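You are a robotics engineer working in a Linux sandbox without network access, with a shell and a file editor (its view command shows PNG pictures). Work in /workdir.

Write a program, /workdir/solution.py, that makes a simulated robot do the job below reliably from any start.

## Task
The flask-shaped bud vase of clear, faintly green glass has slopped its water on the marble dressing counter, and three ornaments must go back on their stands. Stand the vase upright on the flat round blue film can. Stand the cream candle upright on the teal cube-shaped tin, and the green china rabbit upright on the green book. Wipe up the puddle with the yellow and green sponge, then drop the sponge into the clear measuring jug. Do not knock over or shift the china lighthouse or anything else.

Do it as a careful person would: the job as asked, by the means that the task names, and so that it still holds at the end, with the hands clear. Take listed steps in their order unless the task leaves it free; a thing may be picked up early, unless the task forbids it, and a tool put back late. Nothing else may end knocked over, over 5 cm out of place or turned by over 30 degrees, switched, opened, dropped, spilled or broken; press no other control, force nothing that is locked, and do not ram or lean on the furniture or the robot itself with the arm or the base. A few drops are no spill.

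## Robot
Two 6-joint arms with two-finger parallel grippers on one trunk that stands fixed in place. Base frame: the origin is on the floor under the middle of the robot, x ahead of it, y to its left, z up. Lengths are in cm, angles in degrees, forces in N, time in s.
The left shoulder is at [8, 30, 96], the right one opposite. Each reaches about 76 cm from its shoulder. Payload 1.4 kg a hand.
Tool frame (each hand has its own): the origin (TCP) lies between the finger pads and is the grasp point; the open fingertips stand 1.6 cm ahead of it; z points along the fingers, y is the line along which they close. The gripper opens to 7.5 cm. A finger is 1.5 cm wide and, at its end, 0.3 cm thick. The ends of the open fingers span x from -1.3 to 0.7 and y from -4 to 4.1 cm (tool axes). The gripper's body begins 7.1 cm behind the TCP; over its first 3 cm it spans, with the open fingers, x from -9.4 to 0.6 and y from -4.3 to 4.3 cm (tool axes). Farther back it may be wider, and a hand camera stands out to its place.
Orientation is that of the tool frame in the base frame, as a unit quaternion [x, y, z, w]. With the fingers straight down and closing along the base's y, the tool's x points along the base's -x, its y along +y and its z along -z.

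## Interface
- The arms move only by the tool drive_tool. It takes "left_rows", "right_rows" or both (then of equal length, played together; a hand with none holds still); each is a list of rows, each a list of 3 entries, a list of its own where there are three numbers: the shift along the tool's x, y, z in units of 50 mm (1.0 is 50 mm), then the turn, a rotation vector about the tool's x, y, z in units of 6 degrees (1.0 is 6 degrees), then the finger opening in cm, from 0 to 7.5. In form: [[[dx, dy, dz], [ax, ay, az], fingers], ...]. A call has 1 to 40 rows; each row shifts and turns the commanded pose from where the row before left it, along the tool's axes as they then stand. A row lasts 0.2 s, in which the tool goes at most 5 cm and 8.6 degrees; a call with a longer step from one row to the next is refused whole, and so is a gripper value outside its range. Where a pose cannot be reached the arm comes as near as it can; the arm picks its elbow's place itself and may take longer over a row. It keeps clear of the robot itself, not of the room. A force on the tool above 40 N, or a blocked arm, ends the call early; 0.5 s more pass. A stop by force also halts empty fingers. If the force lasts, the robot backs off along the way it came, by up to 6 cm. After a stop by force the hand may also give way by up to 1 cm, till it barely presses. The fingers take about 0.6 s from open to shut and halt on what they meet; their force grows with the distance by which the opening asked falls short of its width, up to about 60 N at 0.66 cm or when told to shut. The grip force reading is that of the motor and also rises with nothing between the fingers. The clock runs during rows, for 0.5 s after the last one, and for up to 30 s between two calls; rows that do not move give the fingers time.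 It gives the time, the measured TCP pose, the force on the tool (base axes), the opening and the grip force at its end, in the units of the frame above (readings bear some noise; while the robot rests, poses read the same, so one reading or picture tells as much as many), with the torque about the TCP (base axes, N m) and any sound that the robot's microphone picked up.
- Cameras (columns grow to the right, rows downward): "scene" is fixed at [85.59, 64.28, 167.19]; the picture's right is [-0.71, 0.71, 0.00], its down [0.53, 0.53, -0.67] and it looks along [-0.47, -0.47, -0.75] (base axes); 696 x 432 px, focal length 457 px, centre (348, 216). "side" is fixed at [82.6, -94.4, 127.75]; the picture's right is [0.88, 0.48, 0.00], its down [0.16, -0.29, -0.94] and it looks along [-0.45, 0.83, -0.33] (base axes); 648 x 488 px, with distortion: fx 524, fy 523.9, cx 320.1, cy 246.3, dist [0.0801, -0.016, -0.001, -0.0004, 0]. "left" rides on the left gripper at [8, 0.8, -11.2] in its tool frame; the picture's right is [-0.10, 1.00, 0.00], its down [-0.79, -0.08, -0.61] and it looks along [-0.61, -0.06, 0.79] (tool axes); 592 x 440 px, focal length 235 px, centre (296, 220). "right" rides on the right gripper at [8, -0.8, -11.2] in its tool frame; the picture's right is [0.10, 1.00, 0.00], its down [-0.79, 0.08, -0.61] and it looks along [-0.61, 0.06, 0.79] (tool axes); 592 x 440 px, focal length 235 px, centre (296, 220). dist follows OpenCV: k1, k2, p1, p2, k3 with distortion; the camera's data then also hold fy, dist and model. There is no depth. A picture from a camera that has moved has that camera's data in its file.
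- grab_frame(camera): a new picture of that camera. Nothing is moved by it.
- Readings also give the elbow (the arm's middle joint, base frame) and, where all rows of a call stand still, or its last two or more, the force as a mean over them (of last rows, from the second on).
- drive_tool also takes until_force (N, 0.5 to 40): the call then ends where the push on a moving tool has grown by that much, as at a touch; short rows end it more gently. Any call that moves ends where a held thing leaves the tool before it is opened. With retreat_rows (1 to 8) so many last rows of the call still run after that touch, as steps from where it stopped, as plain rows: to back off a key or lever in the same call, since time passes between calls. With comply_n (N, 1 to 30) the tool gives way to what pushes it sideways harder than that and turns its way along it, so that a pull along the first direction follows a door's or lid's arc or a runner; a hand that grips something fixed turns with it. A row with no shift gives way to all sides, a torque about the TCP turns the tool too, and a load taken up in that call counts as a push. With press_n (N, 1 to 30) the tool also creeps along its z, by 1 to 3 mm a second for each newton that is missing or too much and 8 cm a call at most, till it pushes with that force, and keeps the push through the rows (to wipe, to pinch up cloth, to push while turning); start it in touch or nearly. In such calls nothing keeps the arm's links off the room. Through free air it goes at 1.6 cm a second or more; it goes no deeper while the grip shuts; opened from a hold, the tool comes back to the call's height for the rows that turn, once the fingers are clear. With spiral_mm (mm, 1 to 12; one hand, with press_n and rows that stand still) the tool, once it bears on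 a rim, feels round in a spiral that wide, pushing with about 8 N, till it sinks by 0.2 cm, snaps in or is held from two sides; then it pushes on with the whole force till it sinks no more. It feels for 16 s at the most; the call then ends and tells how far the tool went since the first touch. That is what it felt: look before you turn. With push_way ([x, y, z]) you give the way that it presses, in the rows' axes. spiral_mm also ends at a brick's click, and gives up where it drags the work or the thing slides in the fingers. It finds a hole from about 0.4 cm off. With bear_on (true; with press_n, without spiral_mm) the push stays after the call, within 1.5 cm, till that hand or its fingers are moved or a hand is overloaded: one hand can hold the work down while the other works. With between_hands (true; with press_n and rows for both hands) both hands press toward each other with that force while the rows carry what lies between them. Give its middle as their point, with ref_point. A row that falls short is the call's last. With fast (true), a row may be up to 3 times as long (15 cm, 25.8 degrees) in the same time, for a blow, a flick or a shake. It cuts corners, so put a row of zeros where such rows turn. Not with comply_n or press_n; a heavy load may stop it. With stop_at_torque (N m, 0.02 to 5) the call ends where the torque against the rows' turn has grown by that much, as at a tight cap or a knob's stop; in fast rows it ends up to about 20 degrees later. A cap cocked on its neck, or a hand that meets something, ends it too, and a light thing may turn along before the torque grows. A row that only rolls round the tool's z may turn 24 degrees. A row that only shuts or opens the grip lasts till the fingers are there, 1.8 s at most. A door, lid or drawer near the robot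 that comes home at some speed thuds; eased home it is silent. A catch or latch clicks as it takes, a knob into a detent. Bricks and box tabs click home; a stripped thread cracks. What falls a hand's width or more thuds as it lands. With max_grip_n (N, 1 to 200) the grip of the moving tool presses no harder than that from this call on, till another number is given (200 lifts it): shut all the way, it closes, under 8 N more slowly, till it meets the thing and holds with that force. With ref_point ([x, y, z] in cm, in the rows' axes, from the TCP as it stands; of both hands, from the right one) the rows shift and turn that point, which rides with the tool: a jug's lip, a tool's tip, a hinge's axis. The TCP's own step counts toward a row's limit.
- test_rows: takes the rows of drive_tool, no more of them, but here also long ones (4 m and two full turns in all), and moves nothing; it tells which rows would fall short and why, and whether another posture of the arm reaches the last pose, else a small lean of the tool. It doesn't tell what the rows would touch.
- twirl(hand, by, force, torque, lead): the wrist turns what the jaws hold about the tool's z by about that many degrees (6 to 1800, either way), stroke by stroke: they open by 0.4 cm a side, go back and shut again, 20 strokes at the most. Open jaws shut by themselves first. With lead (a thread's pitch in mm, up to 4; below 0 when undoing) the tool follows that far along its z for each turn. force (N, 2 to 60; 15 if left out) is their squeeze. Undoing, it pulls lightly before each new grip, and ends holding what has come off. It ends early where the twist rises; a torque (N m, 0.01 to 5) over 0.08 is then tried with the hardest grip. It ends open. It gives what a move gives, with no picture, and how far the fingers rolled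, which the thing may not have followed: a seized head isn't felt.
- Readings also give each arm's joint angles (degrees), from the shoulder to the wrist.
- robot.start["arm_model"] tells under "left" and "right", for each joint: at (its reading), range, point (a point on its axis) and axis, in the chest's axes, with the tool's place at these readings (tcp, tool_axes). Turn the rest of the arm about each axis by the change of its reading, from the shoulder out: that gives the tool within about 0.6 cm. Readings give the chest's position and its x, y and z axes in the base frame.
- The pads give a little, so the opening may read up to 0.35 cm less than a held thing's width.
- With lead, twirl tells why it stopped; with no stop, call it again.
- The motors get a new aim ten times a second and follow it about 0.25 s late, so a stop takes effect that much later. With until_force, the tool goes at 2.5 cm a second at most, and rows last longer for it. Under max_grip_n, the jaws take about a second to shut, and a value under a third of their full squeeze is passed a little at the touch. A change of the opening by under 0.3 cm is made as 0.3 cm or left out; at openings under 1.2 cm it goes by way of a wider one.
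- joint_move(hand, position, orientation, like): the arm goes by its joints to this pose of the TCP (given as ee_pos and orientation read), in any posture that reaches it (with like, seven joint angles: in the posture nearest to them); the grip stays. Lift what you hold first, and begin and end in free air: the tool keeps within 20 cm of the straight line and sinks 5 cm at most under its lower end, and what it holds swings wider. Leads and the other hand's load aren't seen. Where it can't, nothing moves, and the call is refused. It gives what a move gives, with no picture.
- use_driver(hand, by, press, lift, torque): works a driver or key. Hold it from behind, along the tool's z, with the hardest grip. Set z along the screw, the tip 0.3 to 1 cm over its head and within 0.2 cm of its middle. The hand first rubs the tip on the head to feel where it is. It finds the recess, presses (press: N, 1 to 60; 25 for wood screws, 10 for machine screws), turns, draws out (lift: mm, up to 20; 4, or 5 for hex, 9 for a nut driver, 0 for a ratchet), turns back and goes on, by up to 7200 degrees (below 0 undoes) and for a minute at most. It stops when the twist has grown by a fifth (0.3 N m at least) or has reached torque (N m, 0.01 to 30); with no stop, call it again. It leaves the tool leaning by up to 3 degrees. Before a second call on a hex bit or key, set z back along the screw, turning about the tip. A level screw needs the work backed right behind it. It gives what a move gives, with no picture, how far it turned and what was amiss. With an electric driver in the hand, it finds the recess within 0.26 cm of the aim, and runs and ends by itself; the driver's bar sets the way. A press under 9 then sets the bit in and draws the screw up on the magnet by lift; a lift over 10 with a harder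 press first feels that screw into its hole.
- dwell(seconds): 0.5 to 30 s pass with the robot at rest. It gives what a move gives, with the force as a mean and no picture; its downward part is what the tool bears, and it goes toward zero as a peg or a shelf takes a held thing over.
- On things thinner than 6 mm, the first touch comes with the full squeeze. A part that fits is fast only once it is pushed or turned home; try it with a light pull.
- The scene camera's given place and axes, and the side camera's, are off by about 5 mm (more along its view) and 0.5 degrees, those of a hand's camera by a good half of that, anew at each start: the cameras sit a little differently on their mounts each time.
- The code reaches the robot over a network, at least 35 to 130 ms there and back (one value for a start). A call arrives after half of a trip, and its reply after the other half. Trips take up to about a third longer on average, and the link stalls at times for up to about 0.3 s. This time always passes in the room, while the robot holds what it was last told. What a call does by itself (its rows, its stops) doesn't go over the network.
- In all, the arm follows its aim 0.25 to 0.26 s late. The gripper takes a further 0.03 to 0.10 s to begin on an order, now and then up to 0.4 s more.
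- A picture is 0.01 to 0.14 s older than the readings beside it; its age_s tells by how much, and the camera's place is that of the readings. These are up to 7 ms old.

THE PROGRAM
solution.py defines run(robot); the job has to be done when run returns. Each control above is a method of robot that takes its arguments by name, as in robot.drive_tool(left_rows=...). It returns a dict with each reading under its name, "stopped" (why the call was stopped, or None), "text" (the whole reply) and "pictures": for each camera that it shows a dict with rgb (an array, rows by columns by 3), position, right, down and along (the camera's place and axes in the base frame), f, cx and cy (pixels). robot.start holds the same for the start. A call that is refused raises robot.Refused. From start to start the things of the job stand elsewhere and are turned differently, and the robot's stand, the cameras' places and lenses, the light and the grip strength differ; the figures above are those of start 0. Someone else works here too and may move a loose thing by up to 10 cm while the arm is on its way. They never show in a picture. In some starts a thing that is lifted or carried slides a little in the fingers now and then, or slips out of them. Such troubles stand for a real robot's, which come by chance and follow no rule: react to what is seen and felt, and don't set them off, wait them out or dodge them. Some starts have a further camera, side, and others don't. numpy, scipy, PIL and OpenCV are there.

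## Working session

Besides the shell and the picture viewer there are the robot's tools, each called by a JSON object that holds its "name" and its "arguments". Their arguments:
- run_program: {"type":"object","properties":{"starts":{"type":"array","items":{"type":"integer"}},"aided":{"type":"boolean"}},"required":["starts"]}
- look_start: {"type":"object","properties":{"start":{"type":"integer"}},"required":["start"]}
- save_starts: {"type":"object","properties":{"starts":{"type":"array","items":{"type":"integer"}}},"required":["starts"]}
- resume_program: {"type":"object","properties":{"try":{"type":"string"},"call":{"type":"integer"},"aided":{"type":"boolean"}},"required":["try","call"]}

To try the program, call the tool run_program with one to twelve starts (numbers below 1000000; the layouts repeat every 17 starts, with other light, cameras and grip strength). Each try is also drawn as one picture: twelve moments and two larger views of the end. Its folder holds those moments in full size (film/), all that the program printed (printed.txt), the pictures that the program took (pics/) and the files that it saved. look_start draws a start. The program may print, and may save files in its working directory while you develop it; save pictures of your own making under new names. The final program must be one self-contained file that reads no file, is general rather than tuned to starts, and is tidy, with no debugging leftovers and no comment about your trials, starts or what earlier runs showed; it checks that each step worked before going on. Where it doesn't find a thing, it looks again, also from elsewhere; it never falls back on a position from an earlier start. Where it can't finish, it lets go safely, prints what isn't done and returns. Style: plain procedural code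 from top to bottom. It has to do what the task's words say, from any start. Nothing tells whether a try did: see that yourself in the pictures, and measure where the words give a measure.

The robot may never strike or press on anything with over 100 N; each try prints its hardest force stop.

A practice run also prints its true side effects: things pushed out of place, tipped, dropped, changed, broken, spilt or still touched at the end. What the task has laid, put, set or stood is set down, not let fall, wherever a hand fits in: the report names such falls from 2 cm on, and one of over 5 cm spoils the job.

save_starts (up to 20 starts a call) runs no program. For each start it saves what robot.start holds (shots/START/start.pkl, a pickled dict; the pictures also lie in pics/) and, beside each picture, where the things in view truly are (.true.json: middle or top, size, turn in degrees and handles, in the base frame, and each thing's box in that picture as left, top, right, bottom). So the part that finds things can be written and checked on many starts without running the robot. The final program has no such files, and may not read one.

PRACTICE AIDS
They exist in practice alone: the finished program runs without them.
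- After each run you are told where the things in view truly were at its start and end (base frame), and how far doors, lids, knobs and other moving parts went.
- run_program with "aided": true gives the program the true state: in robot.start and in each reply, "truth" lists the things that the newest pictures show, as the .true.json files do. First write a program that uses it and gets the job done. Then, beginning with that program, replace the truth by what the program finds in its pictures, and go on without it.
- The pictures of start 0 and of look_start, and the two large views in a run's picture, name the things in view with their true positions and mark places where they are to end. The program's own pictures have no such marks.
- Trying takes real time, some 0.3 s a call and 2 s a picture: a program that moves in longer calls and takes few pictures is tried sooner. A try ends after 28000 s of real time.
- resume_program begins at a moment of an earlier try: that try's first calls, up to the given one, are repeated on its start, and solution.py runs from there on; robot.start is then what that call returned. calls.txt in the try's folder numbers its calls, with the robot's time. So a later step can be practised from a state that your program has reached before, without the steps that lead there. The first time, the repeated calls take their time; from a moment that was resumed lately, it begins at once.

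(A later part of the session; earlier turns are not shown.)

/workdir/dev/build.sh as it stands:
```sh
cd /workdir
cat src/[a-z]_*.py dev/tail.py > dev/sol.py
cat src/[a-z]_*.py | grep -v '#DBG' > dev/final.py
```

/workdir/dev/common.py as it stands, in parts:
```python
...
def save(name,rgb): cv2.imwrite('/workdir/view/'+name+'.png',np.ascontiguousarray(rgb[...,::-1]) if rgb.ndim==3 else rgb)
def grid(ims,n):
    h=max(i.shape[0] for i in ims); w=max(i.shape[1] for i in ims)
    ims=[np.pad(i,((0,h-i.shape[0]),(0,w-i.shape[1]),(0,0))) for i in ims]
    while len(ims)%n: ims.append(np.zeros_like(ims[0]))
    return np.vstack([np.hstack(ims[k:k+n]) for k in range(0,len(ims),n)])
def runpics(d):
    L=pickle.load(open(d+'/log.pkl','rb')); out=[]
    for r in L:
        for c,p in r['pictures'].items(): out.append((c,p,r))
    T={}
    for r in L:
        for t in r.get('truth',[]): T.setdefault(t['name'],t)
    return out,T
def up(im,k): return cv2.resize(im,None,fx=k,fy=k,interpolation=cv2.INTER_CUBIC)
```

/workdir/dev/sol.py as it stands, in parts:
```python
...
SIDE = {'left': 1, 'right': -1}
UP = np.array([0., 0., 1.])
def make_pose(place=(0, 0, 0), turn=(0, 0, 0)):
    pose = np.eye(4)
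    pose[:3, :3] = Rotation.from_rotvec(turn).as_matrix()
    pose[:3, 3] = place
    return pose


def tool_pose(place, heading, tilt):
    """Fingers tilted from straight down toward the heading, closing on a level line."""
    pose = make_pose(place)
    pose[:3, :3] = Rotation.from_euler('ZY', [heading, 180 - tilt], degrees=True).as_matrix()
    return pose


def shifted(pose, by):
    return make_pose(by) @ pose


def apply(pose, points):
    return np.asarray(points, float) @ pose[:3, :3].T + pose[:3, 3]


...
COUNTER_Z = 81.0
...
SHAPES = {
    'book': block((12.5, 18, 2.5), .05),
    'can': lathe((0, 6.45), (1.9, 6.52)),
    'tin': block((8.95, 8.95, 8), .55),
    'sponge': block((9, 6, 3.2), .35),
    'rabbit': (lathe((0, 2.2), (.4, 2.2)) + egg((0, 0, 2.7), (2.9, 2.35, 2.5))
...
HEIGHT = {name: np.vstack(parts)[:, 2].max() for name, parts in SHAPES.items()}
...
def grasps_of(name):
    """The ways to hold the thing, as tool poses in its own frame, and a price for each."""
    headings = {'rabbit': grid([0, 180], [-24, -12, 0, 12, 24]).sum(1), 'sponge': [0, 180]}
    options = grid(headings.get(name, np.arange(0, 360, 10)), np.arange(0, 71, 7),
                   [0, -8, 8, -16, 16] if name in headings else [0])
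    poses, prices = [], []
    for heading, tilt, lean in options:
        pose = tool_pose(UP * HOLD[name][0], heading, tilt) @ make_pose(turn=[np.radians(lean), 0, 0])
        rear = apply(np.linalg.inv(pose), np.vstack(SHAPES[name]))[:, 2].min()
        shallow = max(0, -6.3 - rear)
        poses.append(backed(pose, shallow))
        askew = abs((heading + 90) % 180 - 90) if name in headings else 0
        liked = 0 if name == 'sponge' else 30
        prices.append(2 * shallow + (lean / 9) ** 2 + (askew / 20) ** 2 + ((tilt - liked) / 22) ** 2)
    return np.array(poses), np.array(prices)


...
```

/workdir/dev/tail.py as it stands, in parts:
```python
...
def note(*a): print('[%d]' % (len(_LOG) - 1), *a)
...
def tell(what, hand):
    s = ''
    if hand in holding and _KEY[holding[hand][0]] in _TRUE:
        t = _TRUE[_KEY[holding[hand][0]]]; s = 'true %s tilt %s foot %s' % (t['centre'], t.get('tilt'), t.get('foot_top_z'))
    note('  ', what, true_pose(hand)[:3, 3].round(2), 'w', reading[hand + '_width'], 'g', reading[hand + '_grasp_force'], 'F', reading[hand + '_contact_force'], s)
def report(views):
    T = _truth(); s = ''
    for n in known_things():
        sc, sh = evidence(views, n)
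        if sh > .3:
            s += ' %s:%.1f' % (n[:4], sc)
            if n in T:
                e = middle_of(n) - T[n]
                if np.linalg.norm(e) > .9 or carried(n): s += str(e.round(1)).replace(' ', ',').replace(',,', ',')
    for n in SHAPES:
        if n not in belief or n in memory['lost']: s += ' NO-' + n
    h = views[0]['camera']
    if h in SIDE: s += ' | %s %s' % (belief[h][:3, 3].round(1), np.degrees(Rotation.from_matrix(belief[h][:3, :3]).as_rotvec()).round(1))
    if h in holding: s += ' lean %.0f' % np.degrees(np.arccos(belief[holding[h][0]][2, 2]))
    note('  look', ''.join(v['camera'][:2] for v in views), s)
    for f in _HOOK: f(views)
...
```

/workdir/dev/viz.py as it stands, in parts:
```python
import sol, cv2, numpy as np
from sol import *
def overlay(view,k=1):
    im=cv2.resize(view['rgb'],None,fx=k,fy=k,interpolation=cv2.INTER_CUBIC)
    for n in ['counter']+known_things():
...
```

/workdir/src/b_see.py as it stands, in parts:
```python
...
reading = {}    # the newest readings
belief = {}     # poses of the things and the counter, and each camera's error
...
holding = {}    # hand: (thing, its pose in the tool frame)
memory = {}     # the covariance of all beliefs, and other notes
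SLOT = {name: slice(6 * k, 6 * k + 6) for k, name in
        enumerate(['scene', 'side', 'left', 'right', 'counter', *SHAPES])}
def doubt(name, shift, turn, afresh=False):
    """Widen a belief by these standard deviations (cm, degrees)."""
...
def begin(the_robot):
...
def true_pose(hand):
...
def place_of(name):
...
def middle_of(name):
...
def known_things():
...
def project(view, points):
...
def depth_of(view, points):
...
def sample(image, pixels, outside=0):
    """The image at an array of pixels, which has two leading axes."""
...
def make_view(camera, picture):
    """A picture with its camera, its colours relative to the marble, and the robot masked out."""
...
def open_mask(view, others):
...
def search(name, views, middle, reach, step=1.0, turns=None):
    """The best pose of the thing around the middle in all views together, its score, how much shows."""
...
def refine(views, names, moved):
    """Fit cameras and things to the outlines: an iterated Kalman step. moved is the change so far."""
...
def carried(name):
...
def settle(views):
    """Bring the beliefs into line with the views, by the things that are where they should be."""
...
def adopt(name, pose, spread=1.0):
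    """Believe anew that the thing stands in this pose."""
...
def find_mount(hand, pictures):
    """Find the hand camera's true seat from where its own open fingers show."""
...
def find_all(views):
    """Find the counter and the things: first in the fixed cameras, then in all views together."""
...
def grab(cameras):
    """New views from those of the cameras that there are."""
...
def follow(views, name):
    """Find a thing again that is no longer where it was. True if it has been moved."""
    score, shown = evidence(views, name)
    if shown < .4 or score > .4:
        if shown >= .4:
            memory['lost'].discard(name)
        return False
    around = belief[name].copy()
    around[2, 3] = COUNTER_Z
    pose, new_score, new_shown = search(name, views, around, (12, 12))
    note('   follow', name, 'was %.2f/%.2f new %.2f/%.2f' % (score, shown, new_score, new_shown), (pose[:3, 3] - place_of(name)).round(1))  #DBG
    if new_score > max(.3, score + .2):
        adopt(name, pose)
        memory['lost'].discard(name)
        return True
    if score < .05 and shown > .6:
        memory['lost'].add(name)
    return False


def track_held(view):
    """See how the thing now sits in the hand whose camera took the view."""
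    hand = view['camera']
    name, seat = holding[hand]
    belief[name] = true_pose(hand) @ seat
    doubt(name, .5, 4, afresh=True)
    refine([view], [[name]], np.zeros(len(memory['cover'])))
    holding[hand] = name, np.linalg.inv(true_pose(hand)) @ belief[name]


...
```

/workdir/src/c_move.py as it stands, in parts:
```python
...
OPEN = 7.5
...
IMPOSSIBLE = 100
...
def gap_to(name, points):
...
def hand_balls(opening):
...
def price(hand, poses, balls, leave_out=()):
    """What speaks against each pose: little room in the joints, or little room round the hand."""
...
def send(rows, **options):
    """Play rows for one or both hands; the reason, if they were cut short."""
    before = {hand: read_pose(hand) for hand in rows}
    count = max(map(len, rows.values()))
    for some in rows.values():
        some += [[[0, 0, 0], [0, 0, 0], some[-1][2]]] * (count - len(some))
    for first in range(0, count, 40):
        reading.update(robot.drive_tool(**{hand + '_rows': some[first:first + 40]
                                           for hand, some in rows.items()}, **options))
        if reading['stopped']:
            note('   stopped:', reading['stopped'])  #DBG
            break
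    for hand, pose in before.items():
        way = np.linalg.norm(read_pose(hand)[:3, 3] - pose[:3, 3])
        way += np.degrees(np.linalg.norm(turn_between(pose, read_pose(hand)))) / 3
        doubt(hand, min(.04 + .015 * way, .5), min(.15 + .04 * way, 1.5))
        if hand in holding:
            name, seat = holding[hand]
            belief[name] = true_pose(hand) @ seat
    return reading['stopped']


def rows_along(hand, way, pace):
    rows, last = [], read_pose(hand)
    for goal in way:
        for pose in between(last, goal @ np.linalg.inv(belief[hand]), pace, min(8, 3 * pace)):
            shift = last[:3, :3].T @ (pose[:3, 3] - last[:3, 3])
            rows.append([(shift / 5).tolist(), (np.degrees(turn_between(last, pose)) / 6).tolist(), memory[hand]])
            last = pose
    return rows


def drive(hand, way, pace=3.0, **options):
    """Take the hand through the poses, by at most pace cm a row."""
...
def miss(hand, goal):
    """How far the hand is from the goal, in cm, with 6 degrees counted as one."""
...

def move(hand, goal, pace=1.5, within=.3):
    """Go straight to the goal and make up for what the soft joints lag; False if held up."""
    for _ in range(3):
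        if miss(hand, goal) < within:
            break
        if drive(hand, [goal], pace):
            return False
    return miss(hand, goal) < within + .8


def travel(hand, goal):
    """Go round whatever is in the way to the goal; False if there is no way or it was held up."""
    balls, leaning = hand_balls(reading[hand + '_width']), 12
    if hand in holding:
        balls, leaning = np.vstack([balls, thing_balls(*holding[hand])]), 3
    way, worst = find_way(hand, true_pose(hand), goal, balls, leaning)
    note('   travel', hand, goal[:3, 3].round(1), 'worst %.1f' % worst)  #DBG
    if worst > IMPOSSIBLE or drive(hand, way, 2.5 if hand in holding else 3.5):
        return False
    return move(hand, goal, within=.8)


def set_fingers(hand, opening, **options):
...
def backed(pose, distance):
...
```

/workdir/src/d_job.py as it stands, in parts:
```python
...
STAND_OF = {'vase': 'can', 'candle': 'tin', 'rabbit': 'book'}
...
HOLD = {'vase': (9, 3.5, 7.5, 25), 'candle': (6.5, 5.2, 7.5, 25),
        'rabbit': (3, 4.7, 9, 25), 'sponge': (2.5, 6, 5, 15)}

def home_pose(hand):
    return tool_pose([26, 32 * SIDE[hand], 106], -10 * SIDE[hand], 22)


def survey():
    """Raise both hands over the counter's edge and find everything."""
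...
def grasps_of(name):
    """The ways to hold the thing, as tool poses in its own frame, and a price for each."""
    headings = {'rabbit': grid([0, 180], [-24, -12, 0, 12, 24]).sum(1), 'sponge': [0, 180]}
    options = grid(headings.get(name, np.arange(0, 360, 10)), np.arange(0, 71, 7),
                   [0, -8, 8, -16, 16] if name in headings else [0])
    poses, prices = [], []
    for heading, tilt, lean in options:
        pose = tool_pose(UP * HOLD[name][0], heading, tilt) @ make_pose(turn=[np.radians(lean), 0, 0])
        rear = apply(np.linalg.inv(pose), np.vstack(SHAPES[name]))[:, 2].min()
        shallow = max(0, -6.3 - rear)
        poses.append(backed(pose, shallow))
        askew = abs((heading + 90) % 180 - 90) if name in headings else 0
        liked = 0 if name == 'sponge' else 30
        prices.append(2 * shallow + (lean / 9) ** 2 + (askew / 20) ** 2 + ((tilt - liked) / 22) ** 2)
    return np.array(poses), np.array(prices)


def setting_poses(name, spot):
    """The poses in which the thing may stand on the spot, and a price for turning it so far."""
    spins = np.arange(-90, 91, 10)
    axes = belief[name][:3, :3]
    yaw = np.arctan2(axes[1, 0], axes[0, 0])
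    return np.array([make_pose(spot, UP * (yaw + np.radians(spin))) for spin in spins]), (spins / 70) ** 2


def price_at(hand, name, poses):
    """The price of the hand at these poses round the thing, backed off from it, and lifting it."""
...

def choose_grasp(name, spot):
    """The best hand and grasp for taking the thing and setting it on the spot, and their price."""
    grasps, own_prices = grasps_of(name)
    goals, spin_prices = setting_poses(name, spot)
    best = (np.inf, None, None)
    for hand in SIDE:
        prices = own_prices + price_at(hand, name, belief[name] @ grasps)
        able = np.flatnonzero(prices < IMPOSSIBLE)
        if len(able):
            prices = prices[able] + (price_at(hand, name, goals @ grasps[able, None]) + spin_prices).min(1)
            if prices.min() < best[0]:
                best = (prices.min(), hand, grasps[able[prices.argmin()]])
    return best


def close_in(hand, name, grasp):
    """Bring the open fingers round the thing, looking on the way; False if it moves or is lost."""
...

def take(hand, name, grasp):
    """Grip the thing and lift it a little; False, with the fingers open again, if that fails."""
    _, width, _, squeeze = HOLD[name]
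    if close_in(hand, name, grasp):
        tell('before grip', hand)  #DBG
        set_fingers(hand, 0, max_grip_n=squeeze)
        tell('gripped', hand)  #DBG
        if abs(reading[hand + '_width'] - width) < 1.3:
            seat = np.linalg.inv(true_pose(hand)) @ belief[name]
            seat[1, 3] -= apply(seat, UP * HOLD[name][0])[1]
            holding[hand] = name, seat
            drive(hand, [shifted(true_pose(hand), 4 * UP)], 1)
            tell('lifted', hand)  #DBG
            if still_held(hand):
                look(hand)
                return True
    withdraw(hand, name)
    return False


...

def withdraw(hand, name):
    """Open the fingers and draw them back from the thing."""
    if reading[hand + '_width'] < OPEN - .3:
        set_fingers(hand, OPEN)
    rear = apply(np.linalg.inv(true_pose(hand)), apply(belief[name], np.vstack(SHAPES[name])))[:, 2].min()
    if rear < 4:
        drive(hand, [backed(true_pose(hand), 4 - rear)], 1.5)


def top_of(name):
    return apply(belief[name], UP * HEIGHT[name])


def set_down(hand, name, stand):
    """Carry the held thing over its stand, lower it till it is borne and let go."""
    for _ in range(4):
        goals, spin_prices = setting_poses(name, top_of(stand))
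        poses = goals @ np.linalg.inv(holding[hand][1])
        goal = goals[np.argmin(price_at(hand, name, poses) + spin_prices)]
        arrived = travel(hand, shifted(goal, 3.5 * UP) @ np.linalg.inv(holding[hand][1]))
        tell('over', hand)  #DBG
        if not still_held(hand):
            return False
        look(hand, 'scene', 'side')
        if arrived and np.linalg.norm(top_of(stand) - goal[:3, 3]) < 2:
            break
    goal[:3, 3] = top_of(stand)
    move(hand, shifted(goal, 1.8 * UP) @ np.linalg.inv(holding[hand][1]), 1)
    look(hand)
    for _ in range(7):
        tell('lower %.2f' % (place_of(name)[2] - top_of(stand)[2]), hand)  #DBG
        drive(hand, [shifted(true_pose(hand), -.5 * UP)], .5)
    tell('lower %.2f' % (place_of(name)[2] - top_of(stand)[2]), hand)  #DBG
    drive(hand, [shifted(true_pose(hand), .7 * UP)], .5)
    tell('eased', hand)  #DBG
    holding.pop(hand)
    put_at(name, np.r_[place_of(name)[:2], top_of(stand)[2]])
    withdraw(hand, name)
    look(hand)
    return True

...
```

```bash
cd /workdir; python3 - <<'E'
p='/workdir/src/b_see.py'; s=open(p).read()
i=s.index('def track_held(view):')
s=s[:i]+'''def track_held(hand, views):
    """See how the thing now sits in the hand: it may have slid or swung between the pads."""
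    name, seat = holding[hand]
    tool = true_pose(hand)
    belief[name] = tool @ seat
    doubt(name, .15, .7, afresh=True)
    x, y, z = tool[:3, :3].T
    slips = np.array([np.r_[.3 * x, 0, 0, 0], np.r_[.3 * z, 0, 0, 0], np.r_[.4 * UP, 0, 0, 0],
                      np.radians(2.5) * np.r_[np.cross(y, place_of(name) - tool[:3, 3]), y]])
    memory['cover'][SLOT[name], SLOT[name]] += slips.T @ slips
    refine(views, [[name]] * len(views), np.zeros(len(memory['cover'])))
    holding[hand] = name, np.linalg.inv(true_pose(hand)) @ belief[name]


def look(*cameras):
    """Take pictures and bring all beliefs up to date."""
    views = grab(cameras)
    settle(views)
    if any([follow(views, name) for name in known_things() if not carried(name)]):
        settle(views)
    for hand in holding:
        track_held(hand, views)
    report(views)  #DBG
    return views


# ---------------------------------------------------------------- the puddle

CELL = .25


def counter_cells():
    """The front part of the counter as an array of points."""
    ahead, along = np.arange(.8, 28, CELL), np.arange(-35, 45, CELL)
    return apply(belief['counter'], grid(ahead, along, [0])).reshape(len(ahead), len(along), 3)


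def wetness(views, cells):
    """For each cell, how wet it looks (darker and bluer than the marble round it), and how well it shows."""
    total, weight = np.zeros(cells.shape[:2]), np.zeros(cells.shape[:2])
    for view in views:
        pixels = project(view, cells)
        red, blue, light = sample(view['colour'], pixels).transpose(2, 0, 1)
        seen = (sample(open_mask(view, known_things()), pixels) > .9) & (depth_of(view, cells) > 3)
        seen &= (np.hypot(red, blue) < .12) & (light > -.6)
        seen = cv2.erode(seen.astype(np.uint8), np.ones((5, 5), np.uint8)).astype(np.float32)
        signs = []
        for value, usual in ((blue - red, .02), (-light, .06)):
            smooth = cv2.blur(value * seen, (71, 71)) / (cv2.blur(seen, (71, 71)) + 1e-6)
            level = np.clip((np.where(seen, value, smooth) - smooth) / usual * 25 + 128, 0, 255).astype(np.uint8)
            signs.append((cv2.GaussianBlur(level.astype(np.float32), (0, 0), 1) - cv2.medianBlur(level, 71)) / 25)
        steepness = (view['eye'][2, 3] - COUNTER_Z) / np.linalg.norm(cells - view['eye'][:3, 3], axis=2)
        total += np.clip(np.min(signs, 0), -.3, 1.2) * seen * steepness ** 2
        weight += seen * steepness ** 2
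    return total / (weight + 1e-6), weight


def find_puddle(views):
    """The wet points of the counter, or None."""
    cells = counter_cells()
    wet, _ = wetness(views, cells)
    core = cv2.blur(wet, (21, 21))
    middle = np.unravel_index(core.argmax(), core.shape)
    near = np.linalg.norm(cells - cells[middle], axis=2) < 8
    mask = cv2.morphologyEx(((wet > .4) & near).astype(np.uint8), cv2.MORPH_OPEN, np.ones((4, 4), np.uint8))
    _, labels = cv2.connectedComponents(mask)
    note('   puddle', cells[middle].round(1), 'core %.2f' % core.max(), 'area', (labels == labels[middle]).sum() * CELL ** 2)  #DBG
    return cells[labels == labels[middle]] if core.max() > .4 and labels[middle] else None
'''
s=s.replace("""    if new_score > max(.3, score + .2):
        adopt""","""    if new_score > max(.3, score + .2):
        adopt""")
open(p,'w').write(s)

p='/workdir/src/c_move.py'; s=open(p).read()
i=s.index('def move(hand'); j=s.index('def travel(')
s=s[:i]+'''def move(hand, goal, pace=1.5, within=.3):
    """Go straight to the goal and make up for what the soft joints lag; False if held up."""
    added = 0
    for attempt in range(6):
        added += miss(hand, goal) * (attempt > 0)
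        if miss(hand, goal) < within or added > 4:
            break
        if drive(hand, [goal], pace):
            return False
    return miss(hand, goal) < within + .8


'''+s[j:]
s=s.replace("""        if hand in holding:
            name, seat = holding[hand]
            belief[name] = true_pose(hand) @ seat
    return reading['stopped']
""","""        if hand in holding:
            name, seat = holding[hand]
            belief[name] = true_pose(hand) @ seat
            if 'left the tool' in (reading['stopped'] or '') or reading[hand + '_width'] < 1.5:
                note('   DROPPED', name, place_of(name).round(1))  #DBG
                del holding[hand]
                memory['lost'].add(name)
                put_at(name, (pose @ belief[hand] @ seat + belief[name])[:3, 3] * [.5, .5, 0] + COUNTER_Z * UP)
    return reading['stopped']


def put_at(name, spot):
    \"\"\"Believe that the thing, turned as it is, now stands upright on the spot.\"\"\"
    axes = belief[name][:3, :3]
    adopt(name, make_pose(spot, UP * np.arctan2(axes[1, 0], axes[0, 0])), .5)
""")
open(p,'w').write(s)

p='/workdir/src/d_job.py'; s=open(p).read()
i=s.index('def take(hand')
s=s[:i]+'''def withdraw(hand, name):
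    """Open the fingers and draw them back from the thing."""
    if memory[hand] < OPEN:
        set_fingers(hand, OPEN)
    if gap_to(name, true_pose(hand)[:3, 3]) < 4:
        rear = apply(np.linalg.inv(true_pose(hand)) @ belief[name], np.vstack(SHAPES[name]))[:, 2].min()
        drive(hand, [backed(true_pose(hand), np.clip(5 - rear, 2, 12))], 1.5)


def go_home(hand):
    if not travel(hand, home_pose(hand)):
        drive(hand, [shifted(true_pose(hand), [-2, 0, 4])], 2)
        travel(hand, home_pose(hand))


def take(hand, name, grasp):
    """Grip the thing and lift it a little; False if that fails."""
    height, width, _, squeeze = HOLD[name]
    if not close_in(hand, name, grasp):
        return False
    tell('before grip', hand)  #DBG
    set_fingers(hand, 0, max_grip_n=squeeze)
    tell('gripped', hand)  #DBG
    if abs(reading[hand + '_width'] - width) > 1.3:
        return False
    seat = np.linalg.inv(true_pose(hand)) @ belief[name]
    seat[1, 3] -= apply(seat, UP * height)[1]
    holding[hand] = name, seat
    move(hand, shifted(true_pose(hand), 3.5 * UP), 1, within=1.5)
    tell('lifted', hand)  #DBG
    if hand in holding:
        look(hand)
    return hand in holding


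def top_of(name):
    return apply(belief[name], UP * HEIGHT[name])


def holding_pose(hand, pose):
    """The hand's pose that puts the held thing in this pose."""
    return pose @ np.linalg.inv(holding[hand][1])


def lower(hand, level):
    """Lower the held thing till the surface at this level bears it and the hand sinks no more."""
    name, stalled = holding[hand][0], 0
    for _ in range(14):
        height = place_of(name)[2]
        drive(hand, [shifted(true_pose(hand), -UP * np.clip(height - level, .6, 1.2))], .6)
        tell('lower %.2f' % (place_of(name)[2] - level), hand)  #DBG
        stalled = stalled + 1 if height - place_of(name)[2] < .15 else 0
        if hand not in holding or stalled >= (1 if place_of(name)[2] - level < .25 else 4):
            break


def set_down(hand, name, where):
    """Carry the held thing over the spot that where() gives, lower it and let go."""
    for _ in range(4):
        goals, spin_prices = setting_poses(name, where())
        goal = goals[np.argmin(price_at(hand, name, holding_pose(hand, goals)) + spin_prices)]
        arrived = travel(hand, holding_pose(hand, shifted(goal, 3.5 * UP)))
        tell('over', hand)  #DBG
        if hand not in holding:
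            return
        look(hand, 'scene', 'side')
        if arrived and np.linalg.norm(where() - goal[:3, 3]) < 2:
            break
    goal[:3, 3] = where()
    move(hand, holding_pose(hand, shifted(goal, 1.6 * UP)), 1, within=.5)
    if hand in holding:
        look(hand)
        lower(hand, where()[2])
    if hand in holding:
        drive(hand, [shifted(true_pose(hand), .5 * UP)], .5)
        tell('eased', hand)  #DBG
        holding.pop(hand, None)
        put_at(name, np.r_[place_of(name)[:2], where()[2]])


def locate(*names):
    """Make sure that these things are known, if need be by looking again from other places."""
    for y in (None, 0, -22, 22, -42, 42):
        missing = [name for name in names if name not in belief or name in memory['lost']]
        if not missing:
            return True
        hand = 'right' if y and y < 0 else 'left'
        if y is not None:
            travel(hand, tool_pose([place_of('counter')[0] - 2, y, 107], (y - 30 * SIDE[hand]) * .7, 25))
        views = look(hand, 'scene', 'side') if y is not None else look('left', 'right', 'scene', 'side')
        for name in missing:
            pose, score, _ = search(name, views, make_pose(place_of('counter') + [17, 0, 0]), (16, 68))
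            note('   locate', name, '%.2f' % score, pose[:3, 3].round(1))  #DBG
            if score > .35:
                adopt(name, pose)
                memory['lost'].discard(name)
        go_home(hand)
    return all(name in belief and name not in memory['lost'] for name in names)


def is_on_stand(name):
    return (name in belief and name not in memory['lost']
            and np.linalg.norm(place_of(name) - top_of(STAND_OF[name])) < 2.2)


def relay_spot(name, goal):
    """A free spot where one hand can leave the thing for the other to take it to the goal."""
    spots = grid(np.array([8, 12, 16]) + place_of('counter')[0], np.arange(-16, 17, 4), [COUNTER_Z])
    room = np.min([gap_to(other, spots + UP) for other in known_things() if other != name], 0)
    spots = spots[np.argsort(.25 * np.abs(spots[:, 1] + 4) - np.minimum(room, 9))[:5]]
    here, costs = belief[name], []
    for spot in spots:
        there = shifted(here, spot - here[:3, 3])
        costs.append(choose_grasp(name, here, spot)[0] + choose_grasp(name, there, goal)[0])
    return spots[np.argmin(costs)], min(costs)


def stand_up(name):
    """Stand the ornament on its stand; True once it is seen there."""
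    stand = STAND_OF[name]
    for _ in range(7):
        if not locate(name, stand) or is_on_stand(name):
            break
        cost, hand, grasp = choose_grasp(name, belief[name], top_of(stand))
        spot = None
        if cost > 12:
            nearer, relay_cost = relay_spot(name, top_of(stand))
            if relay_cost + 6 < cost:
                spot = nearer
                cost, hand, grasp = choose_grasp(name, belief[name], spot)
        if cost > IMPOSSIBLE:
            break
        tell_plan(name, hand, cost, grasp, spot)  #DBG
        if take(hand, name, grasp):
            set_down(hand, name, lambda: top_of(stand) if spot is None else spot)
        withdraw(hand, name)
        go_home(hand)
        look(hand, 'scene', 'side')
    return stand in belief and is_on_stand(name)


# ---------------------------------------------------------------- the sponge

def wiping_way(hand, puddle):
    """Poses of the sponge that take it round and round over the wet points, clear of all else."""
    middle = (puddle.min(0) + puddle.max(0)) / 2
    radius = np.linalg.norm(puddle - middle, axis=1).max()
    angles = np.radians(np.arange(0, 1081, 30))
    radii = np.interp(angles, [0, 2 * np.pi, 4 * np.pi, 6 * np.pi], [0, max(radius - 2.2, 2), max(radius - 2.2, 2), 1])
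    wanted = middle + radii[:, None] * np.c_[np.cos(angles), np.sin(angles), 0 * angles]
    spots = middle + grid(*[np.arange(-7, 7.1, .5)] * 2, [0])
    goals, spin_prices = setting_poses('sponge', middle)
    best = (np.inf, None)
    for goal, spin_price in zip(goals, spin_prices):
        poses = np.array([shifted(goal, spot - middle) for spot in spots])
        corners = apply(goal, grid([-4.5, 0, 4.5], [-3, 0, 3], [1])) + (spots - middle)[:, None]
        room = np.min([gap_to(other, corners).min(1) for other in known_things() if other != 'sponge'], 0)
        free = (room > 1.5) & (spots[:, 0] > place_of('counter')[0] + 3.5)
        apart = np.linalg.norm(wanted[:, None] - spots, axis=2) + IMPOSSIBLE * ~free
        way = poses[apart.argmin(1)]
        cost = (price(hand, holding_pose(hand, way), hand_balls(6)).max() + spin_price
                + 2 * apart.min(1).max())
        if cost < best[0]:
            best = (cost, way)
    note('   wipe cost %.1f' % best[0], middle.round(1), 'radius %.1f' % radius)  #DBG
    return best[1]


def wipe(hand, puddle):
    way = wiping_way(hand, puddle)
    if not travel(hand, holding_pose(hand, shifted(way[0], 3 * UP))) or hand not in holding:
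        return
    look(hand)
    move(hand, holding_pose(hand, shifted(way[0], 1.5 * UP)), 1, within=.5)
    if hand in holding:
        lower(hand, COUNTER_Z)
    for part in (way[1:13], way[13:25], way[25:]):
        if hand in holding:
            tool = true_pose(hand)
            drive(hand, [shifted(tool, (pose[:3, 3] - place_of('sponge')) * [1, 1, 0]) for pose in part], 1.5,
                  press_n=4, push_way=(-tool[2, :3]).tolist())
            tell('wiped', hand)  #DBG
    if hand in holding:
        move(hand, shifted(true_pose(hand), 4 * UP), 1, within=1.5)


def dropping_pose(hand):
    """The hand's pose that holds the sponge end down in the mouth of the jug."""
    options = grid(np.arange(-60, 91, 10), np.arange(40, 91, 5))
    poses = np.array([tool_pose([0, 0, 0], *option) for option in options])
    corners = np.array([apply(pose @ holding[hand][1], SHAPES['sponge'][0]) for pose in poses])
    middles = corners.mean(1)
    poses[:, :3, 3] = top_of('jug') + 3 * UP - middles * [1, 1, 0]
    girth = np.linalg.norm((corners - middles[:, None])[..., :2], axis=2).max(1)
    prices = price(hand, poses, hand_balls(OPEN)) + 4 * girth + price(hand, shifted(poses, 5 * UP), hand_balls(OPEN))
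    note('   drop', options[prices.argmin()], 'price %.1f girth %.1f' % (prices.min(), girth[prices.argmin()]))  #DBG
    return poses[prices.argmin()]


def drop_in_jug(hand):
    for _ in range(4):
        goal, jug = dropping_pose(hand), place_of('jug').copy()
        arrived = travel(hand, shifted(goal, 5 * UP))
        if hand not in holding:
            return
        views = look(hand, 'scene', 'side')
        adopt('jug', search('jug', views, belief['jug'], (1.2, 1.2), .3)[0], .3)
        if arrived and np.linalg.norm(place_of('jug') - jug) < 2:
            break
    goal = shifted(true_pose(hand), (top_of('jug') - middle_of('sponge')) * [1, 1, 0])
    move(hand, goal, 1, within=.5)
    move(hand, shifted(goal, UP * (top_of('jug')[2] + 3 - goal[2, 3])), 1, within=.5)
    tell('dropping', hand)  #DBG
    look(hand, 'scene', 'side')  #DBG
    holding.pop(hand, None)
    del belief['sponge']
    set_fingers(hand, OPEN)
    drive(hand, [shifted(true_pose(hand), 5 * UP)], 2)


def clean_up():
    travel('left', tool_pose([place_of('counter')[0] - 2, 12, 105], -20, 15))
    puddle = find_puddle(look('left', 'right', 'scene', 'side'))
    for _ in range(4):
        if not locate('sponge', 'jug'):
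            return
        cost, hand, grasp = choose_grasp('sponge', belief['sponge'], puddle.mean(0))
        tell_plan('sponge', hand, cost, grasp, None)  #DBG
        home = belief['sponge'].copy()
        if take(hand, 'sponge', grasp):
            wipe(hand, puddle)
        if hand in holding:
            travel(hand, holding_pose(hand, shifted(home, 4 * UP)))
            find_puddle(look('left', 'right', 'scene', 'side'))
        if hand in holding:
            drop_in_jug(hand)
        if 'sponge' in belief:
            withdraw(hand, 'sponge')
        go_home(hand)
        find_puddle(look('left', 'right', 'scene', 'side'))
        if 'sponge' not in belief:
            break


def run(the_robot):
    begin(the_robot)
    survey()
    for name in STAND_OF:
        if not stand_up(name):
            print('Not done:', name)
    clean_up()
'''
s=s.replace('''def setting_poses(name, spot):
    """The poses in which the thing may stand on the spot, and a price for turning it so far."""
    spins = np.arange(-90, 91, 10)
    axes = belief[name][:3, :3]
    yaw = np.arctan2(axes[1, 0], axes[0, 0])
''','''def setting_poses(pose, spot):
    """The poses in which a thing may stand on the spot, and a price for turning it so far."""
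    spins = np.arange(-90, 91, 10)
    yaw = np.arctan2(pose[1, 0], pose[0, 0])
''')
s=s.replace("def choose_grasp(name, spot):","def choose_grasp(name, pose, spot):").replace("    goals, spin_prices = setting_poses(name, spot)\n    best","    goals, spin_prices = setting_poses(pose, spot)\n    best").replace("price_at(hand, name, belief[name] @ grasps)","price_at(hand, name, pose @ grasps)")
s=s.replace("setting_poses(name, where())","setting_poses(belief[name], where())").replace("setting_poses('sponge', middle)","setting_poses(belief['sponge'], middle)")
# pads' middle lies half a centimetre to the tool's -x
s=s.replace("""@ make_pose(turn=[np.radians(lean), 0, 0])
""","""@ make_pose(turn=[np.radians(lean), 0, 0])
        pose = pose @ make_pose([PAD_OFFSET, 0, 0])
""").replace("""

def home_pose""","""
PAD_OFFSET = .5     # the pads' middle lies this far from the TCP, to the tool's -x


def home_pose""",1)
open(p,'w').write(s)
p='/workdir/dev/tail.py'; s=open(p).read()
s=s.replace("def report(views):","""def tell_plan(name, hand, cost, grasp, spot):
    pose = belief[name] @ grasp
    note('PLAN', name, hand, 'cost %.1f' % cost, 'heading %.0f tilt %.0f' % (np.degrees(np.arctan2(-pose[0, 1], pose[1, 1])), np.degrees(np.arccos(-pose[2, 2]))), '' if spot is None else spot)
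def report(views):""")
open(p,'w').write(s)
E
sed -n 1,16p src/d_job.py; sh dev/build.sh; cd dev; cat > t_pud.py <<'E'
import time, sys, types, pickle
from viz import *
import common as C
ims=[]
for run in sorted(C.glob.glob('/workdir/runs/005*')):
    P,T=C.runpics(run); t=time.time()
    begin(types.SimpleNamespace(start=P[0][2])); reading.update(P[4][2])
    for h in SIDE: find_mount(h,[p for c,p,r in P[:6] if c==h])
    views=[]
    for c,p,r in P[4:8]: reading.update(r); views.append(make_view(c,p))
    find_all(views); pud=find_puddle(views)
    wet,w=wetness(views,counter_cells())
    ims.append(np.dstack([np.clip(wet*200+50,0,255)*(w>0)]*3).astype(np.uint8)[::-1,::-1])
    if run.endswith('t1'):
        cost,hand,g=choose_grasp('sponge',belief['sponge'],pud.mean(0)); tell_plan('sponge',hand,cost,g,None)
        holding[hand]='sponge',np.linalg.inv(g); t=time.time(); wiping_way(hand,pud); dropping_pose(hand); print(time.time()-t); holding.clear()
        print(relay_spot('vase',top_of('can')),time.time()-t)
C.save('a',C.grid(ims,3))
E
python3 t_pud.py
```

```text
# ---------------------------------------------------------------- taking and setting down

STAND_OF = {'vase': 'can', 'candle': 'tin', 'rabbit': 'book'}
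# Per thing: height of the grasp, width there, distance of the last look before it, squeeze in N.
HOLD = {'vase': (9, 3.5, 7.5, 25), 'candle': (6.5, 5.2, 7.5, 25),
        'rabbit': (3, 4.7, 9, 25), 'sponge': (2.5, 6, 5, 15)}

PAD_OFFSET = .5     # the pads' middle lies this far from the TCP, to the tool's -x


def home_pose(hand):
    return tool_pose([26, 32 * SIDE[hand], 106], -10 * SIDE[hand], 22)


def survey():
[-1]    puddle [49.8  8.7 81. ] core 0.75 area 50.5
[-1] PLAN sponge left cost 3.9 heading 55 tilt 21 
[-1]    wipe cost 3.5 [50.9  9.4 81. ] radius 4.6
[-1]    drop [-20.  85.] price 17.9 girth 4.3
0.3730931282043457
(array([56.24097119,  4.        , 81.        ]), np.float64(2.4118667792300688)) 2.5032100677490234
[-1]    puddle [50.1  8.5 81. ] core 0.59 area 38.8125
[-1]    puddle [39.8 10.  81. ] core 0.79 area 42.5
[-1]    puddle [49.8  4.3 81. ] core 0.78 area 48.0
[-1]    puddle [45.7  9.  81. ] core 0.74 area 45.5
[-1]    puddle [39.9  9.5 81. ] core 0.66 area 39.875
```

View /workdir/view/a.png

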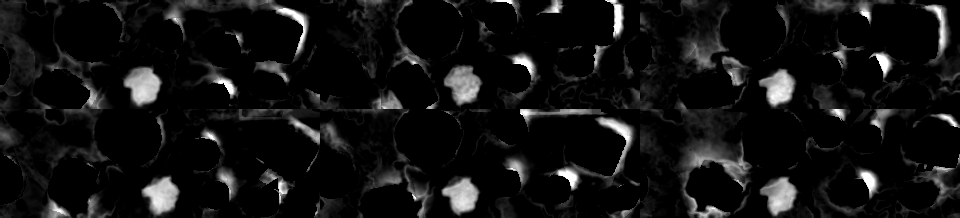

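```bash
cd /workdir; python3 - <<'E'
p='/workdir/src/d_job.py'; s=open(p).read()
s=s.replace("""        liked = 0 if name == 'sponge' else 30
        prices.append(2 * shallow + (lean / 9) ** 2 + (askew / 20) ** 2 + ((tilt - liked) / 22) ** 2)""","""        slant = tilt / 12 if name == 'sponge' else (tilt - 30) / 22
        prices.append(2 * shallow + (lean / 9) ** 2 + (askew / 20) ** 2 + slant ** 2)""")
open(p,'w').write(s)
E
sh dev/build.sh; cp dev/sol.py solution.py
```

```text
(no output)
```

{"name": "run_program", "arguments": {"starts": [0,1,2,10], "aided": true}}

```text
start 0: the program ran to its end; ended at 260 s after 219 calls; force stops 0; side effects: sponge was laid on the spill, not wiped over it; picture: runs/007_start0/film.png
truly, at the start (base frame, cm): green glass bud vase middle [55.5, -2.7, 87.5], turned 150.0 degrees; film can middle [55.0, 12.0, 82.0], turned 0.0 degrees; pillar candle middle [44.4, -14.3, 86.0], turned -180.0 degrees; tea tin middle [53.9, -28.8, 85.0], turned -175.0 degrees; china rabbit middle [38.6, -26.2, 86.0], turned -32.0 degrees; book middle [46.7, -47.0, 82.3], turned 122.0 degrees; sponge middle [40.9, 20.4, 82.7]; measuring jug middle [50.8, 41.3, 88.3], turned 162.0 degrees; china lighthouse middle [53.1, -18.7, 87.3], turned 111.0 degrees; photo scanner scan key middle [65.0, -26.0, 86.4], slid to -0.0 (shut 0.0, open 0.4); penny coin middle [48.0, 59.0, 81.5], turned -78.0 degrees; penlight battery middle [67.0, 28.8, 82.1], turned 0.0 degrees; penlight battery middle [67.0, 32.8, 82.1], turned 0.0 degrees; mounted photo middle [65.5, -41.0, 81.1], turned -93.0 degrees; battery tray middle [67.0, 31.0, 81.6], turned -90.0 degrees; penlight battery middle [67.0, 24.8, 82.1], turned 0.0 degrees
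truly, at the end (base frame, cm): green glass bud vase middle [55.6, 11.9, 89.4], turned 150.0 degrees; film can middle [55.0, 12.0, 82.0], turned 0.0 degrees; pillar candle middle [54.1, -28.9, 94.0], turned 178.0 degrees; tea tin middle [53.9, -28.8, 85.0], turned -175.0 degrees; china rabbit middle [47.1, -47.3, 88.5], turned 26.0 degrees; book middle [46.7, -47.0, 82.3], turned 122.0 degrees; sponge middle [40.8, 20.3, 82.7]; measuring jug middle [50.8, 41.3, 88.3], turned 162.0 degrees; china lighthouse middle [53.1, -18.7, 87.3], turned 111.0 degrees; penny coin middle [48.0, 59.0, 81.5], turned -78.0 degrees; photo scanner scan key middle [65.0, -26.0, 86.4], slid to -0.0 (shut 0.0, open 0.4)
truly, parts that move: photo scanner scan key slides from 0 (shut) to 4 (open) mm: -0 at the start, -0 to -0 on the way, -0 at the end; photo scanner lamp carriage slides from 0 (shut) to 230 (open) mm: 0 at the start, 0 to 0 on the way, 0 at the end; keepsakes top drawer slides from 0 (shut) to 360 (open) mm: 0 at the start, 0 to 0 on the way, 0 at the end; photo scanner lid turns from 0 (shut) to 100 (open) degrees: -0 at the start, -0 to -0 on the way, -0 at the end; hair dryer switch turns from 0 (shut) to 100 (open) degrees: 0 at the start, 0 to 0 on the way, 0 at the end; packing top drawer slides from 0 (shut) to 360 (open) mm: 0 at the start, 0 to 0 on the way, 0 at the end; moisture meter power key slides from 0 (shut) to 4 (open) mm: -0 at the start, -0 to -0 on the way, -0 at the end
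[57]    DROPPED candle [ 45.8 -20.1  91.5]
calls 220 cpu 60 sim 260.2

start 1: the program ran to its end; ended at 257 s after 207 calls; force stops 0; side effects: sponge was laid on the spill, not wiped over it; picture: runs/007_start1/film.png
truly, at the start (base frame, cm): green glass bud vase middle [62.8, 2.9, 87.5], turned 178.0 degrees; film can middle [64.0, 22.4, 82.0], turned -86.0 degrees; pillar candle middle [47.4, -9.1, 86.0], turned -34.0 degrees; tea tin middle [62.4, -24.4, 85.0], turned -19.0 degrees; china rabbit middle [50.5, -22.8, 86.0], turned 142.0 degrees; book middle [52.7, -42.3, 82.3], turned 152.0 degrees; sponge middle [49.0, 28.6, 82.7]; measuring jug middle [56.4, 49.3, 88.3], turned 32.0 degrees; china lighthouse middle [59.3, -11.1, 87.3], turned 136.0 degrees; photo scanner scan key middle [75.0, -21.0, 86.4], slid to -0.0 (shut 0.0, open 0.4); mounted photo middle [75.5, -36.0, 81.1], turned -93.0 degrees; penlight battery middle [77.0, 29.8, 82.1], turned 0.0 degrees; penlight battery middle [77.0, 33.8, 82.1], turned 0.0 degrees; battery tray middle [77.0, 36.0, 81.6], turned -90.0 degrees; penlight battery middle [77.0, 37.8, 82.1], turned 0.0 degrees; penny coin middle [58.0, 64.0, 81.5], turned -78.0 degrees
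truly, at the end (base frame, cm): green glass bud vase middle [64.6, 22.4, 89.4], turned 180.0 degrees; film can middle [64.0, 22.4, 82.0], turned -86.0 degrees; pillar candle middle [63.1, -24.6, 94.0], turned -34.0 degrees; tea tin middle [62.4, -24.4, 85.0], turned -19.0 degrees; china rabbit middle [53.2, -43.1, 88.5], turned 122.0 degrees; book middle [52.7, -42.3, 82.3], turned 152.0 degrees; sponge middle [49.0, 28.4, 82.7]; measuring jug middle [56.4, 49.3, 88.3], turned 32.0 degrees; china lighthouse middle [59.3, -11.1, 87.3], turned 136.0 degrees
truly, parts that move: photo scanner scan key slides from 0 (shut) to 4 (open) mm: -0 at the start, -0 to -0 on the way, -0 at the end; keepsakes top drawer slides from 0 (shut) to 360 (open) mm: 0 at the start, 0 to 0 on the way, 0 at the end; photo scanner lamp carriage slides from 0 (shut) to 230 (open) mm: 0 at the start, 0 to 0 on the way, 0 at the end; photo scanner lid turns from 0 (shut) to 100 (open) degrees: -0 at the start, -0 to -0 on the way, -0 at the end; hair dryer switch turns from 0 (shut) to 100 (open) degrees: 0 at the start, 0 to 0 on the way, 0 at the end; moisture meter power key slides from 0 (shut) to 4 (open) mm: -0 at the start, -0 to -0 on the way, -0 at the end; packing top drawer slides from 0 (shut) to 360 (open) mm: 0 at the start, 0 to 0 on the way, 0 at the end

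calls 208 cpu 50 sim 256.3

start 2: the program ran to its end; ended at 296 s after 247 calls; force stops 0; side effects: sponge was laid on the spill, not wiped over it; picture: runs/007_start2/film.png
truly, at the start (base frame, cm): green glass bud vase middle [50.5, -9.3, 87.5], turned 105.0 degrees; film can middle [65.0, 12.0, 82.0], turned 0.0 degrees; pillar candle middle [48.7, -21.7, 86.0], turned -167.0 degrees; tea tin middle [60.6, -28.0, 85.0], turned 149.0 degrees; china rabbit middle [46.6, -30.7, 86.0], turned -160.0 degrees; book middle [52.6, -55.3, 82.3], turned 151.0 degrees; sponge middle [53.3, 25.1, 82.7]; measuring jug middle [55.3, 44.1, 88.3], turned -9.0 degrees; china lighthouse middle [60.5, -6.2, 87.3], turned -174.0 degrees; penny coin middle [58.0, 59.0, 81.5], turned -78.0 degrees; photo scanner scan key middle [75.0, -26.0, 86.4], slid to -0.0 (shut 0.0, open 0.4); nickel coin middle [62.6, 59.2, 81.5], turned 8.0 degrees; penlight battery middle [77.0, 28.8, 82.1], turned 0.0 degrees; penlight battery middle [77.0, 32.8, 82.1], turned 0.0 degrees; battery tray middle [77.0, 31.0, 81.6], turned -90.0 degrees; nickel coin middle [57.8, 62.9, 81.5], turned -112.0 degrees
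truly, at the end (base frame, cm): green glass bud vase middle [65.8, 11.4, 89.4], turned 99.0 degrees; film can middle [65.0, 12.0, 82.0], turned 0.0 degrees; pillar candle middle [61.4, -27.9, 94.0], turned -119.0 degrees; tea tin middle [60.6, -28.0, 85.0], turned 149.0 degrees; china rabbit middle [49.2, -61.9, 88.5], turned -160.0 degrees; book middle [52.6, -55.3, 82.3], turned 151.0 degrees; sponge middle [53.4, 25.2, 82.7]; measuring jug middle [55.3, 44.1, 88.3], turned -9.0 degrees; china lighthouse middle [60.5, -6.2, 87.3], turned -174.0 degrees
truly, parts that move: photo scanner scan key slides from 0 (shut) to 4 (open) mm: -0 at the start, -0 to -0 on the way, -0 at the end; keepsakes top drawer slides from 0 (shut) to 360 (open) mm: 0 at the start, 0 to 0 on the way, 0 at the end; photo scanner lamp carriage slides from 0 (shut) to 230 (open) mm: 0 at the start, 0 to 0 on the way, 0 at the end; photo scanner lid turns from 0 (shut) to 100 (open) degrees: -0 at the start, -0 to -0 on the way, -0 at the end; packing top drawer slides from 0 (shut) to 360 (open) mm: 0 at the start, 0 to 0 on the way, 0 at the end; moisture meter power key slides from 0 (shut) to 4 (open) mm: -0 at the start, -0 to -0 on the way, -0 at the end
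[62]    DROPPED candle [ 53.7 -21.7  93.6]
calls 248 cpu 58 sim 295.9

start 10: the program ran to its end; ended at 308 s after 246 calls; force stops 0; side effects: sponge was laid on the spill, not wiped over it; picture: runs/007_start10/film.png
truly, at the start (base frame, cm): green glass bud vase middle [65.2, -11.5, 87.5], turned 173.0 degrees; film can middle [65.0, 17.0, 82.0], turned 0.0 degrees; pillar candle middle [52.5, -4.1, 86.0], turned -54.0 degrees; tea tin middle [66.0, -23.0, 85.0], turned 0.0 degrees; china rabbit middle [56.0, -19.9, 86.0], turned 175.0 degrees; book middle [57.6, -42.4, 82.3], turned 23.0 degrees; sponge middle [50.0, 21.0, 82.7]; measuring jug middle [53.3, 38.5, 88.3], turned -110.0 degrees; china lighthouse middle [67.5, -0.2, 87.3], turned 92.0 degrees; photo scanner scan key middle [75.0, -21.0, 86.4], slid to -0.0 (shut 0.0, open 0.4); mounted photo middle [75.5, -36.0, 81.1], turned -93.0 degrees; mounted photo middle [75.0, -52.0, 81.1], turned -87.0 degrees; keepsakes top drawer middle [64.8, -2.5, 66.6], slid to 0.0 (shut 0.0, open 36.0); moisture meter power key middle [56.8, -70.2, 84.2], slid to -0.0 (shut 0.0, open 0.4); moisture meter middle [58.0, -70.0, 82.4], turned -82.0 degrees; penny coin middle [58.0, 64.0, 81.5], turned -78.0 degrees
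truly, at the end (base frame, cm): green glass bud vase middle [65.3, 17.1, 89.4], turned -163.0 degrees; film can middle [65.0, 17.0, 82.0], turned 0.0 degrees; pillar candle middle [66.2, -23.3, 94.0], turned -54.0 degrees; tea tin middle [66.0, -23.0, 85.0], turned 0.0 degrees; china rabbit middle [58.1, -42.6, 88.5], turned 175.0 degrees; book middle [57.6, -42.4, 82.3], turned 23.0 degrees; sponge middle [49.6, 17.7, 82.7]; measuring jug middle [53.3, 38.5, 88.3], turned -110.0 degrees; china lighthouse middle [67.5, -0.2, 87.3], turned 92.0 degrees
truly, parts that move: photo scanner scan key slides from 0 (shut) to 4 (open) mm: -0 at the start, -0 to -0 on the way, -0 at the end; keepsakes top drawer slides from 0 (shut) to 360 (open) mm: 0 at the start, 0 to 0 on the way, 0 at the end; moisture meter power key slides from 0 (shut) to 4 (open) mm: -0 at the start, -0 to -0 on the way, -0 at the end; photo scanner lid turns from 0 (shut) to 100 (open) degrees: -0 at the start, -0 to -0 on the way, -0 at the end; hair dryer switch turns from 0 (shut) to 100 (open) degrees: 0 at the start, 0 to 0 on the way, 0 at the end; photo scanner lamp carriage slides from 0 (shut) to 230 (open) mm: 0 at the start, 0 to 0 on the way, 0 at the end; packing top drawer slides from 0 (shut) to 360 (open) mm: 0 at the start, 0 to 0 on the way, 0 at the end

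calls 247 cpu 66 sim 308.0
```

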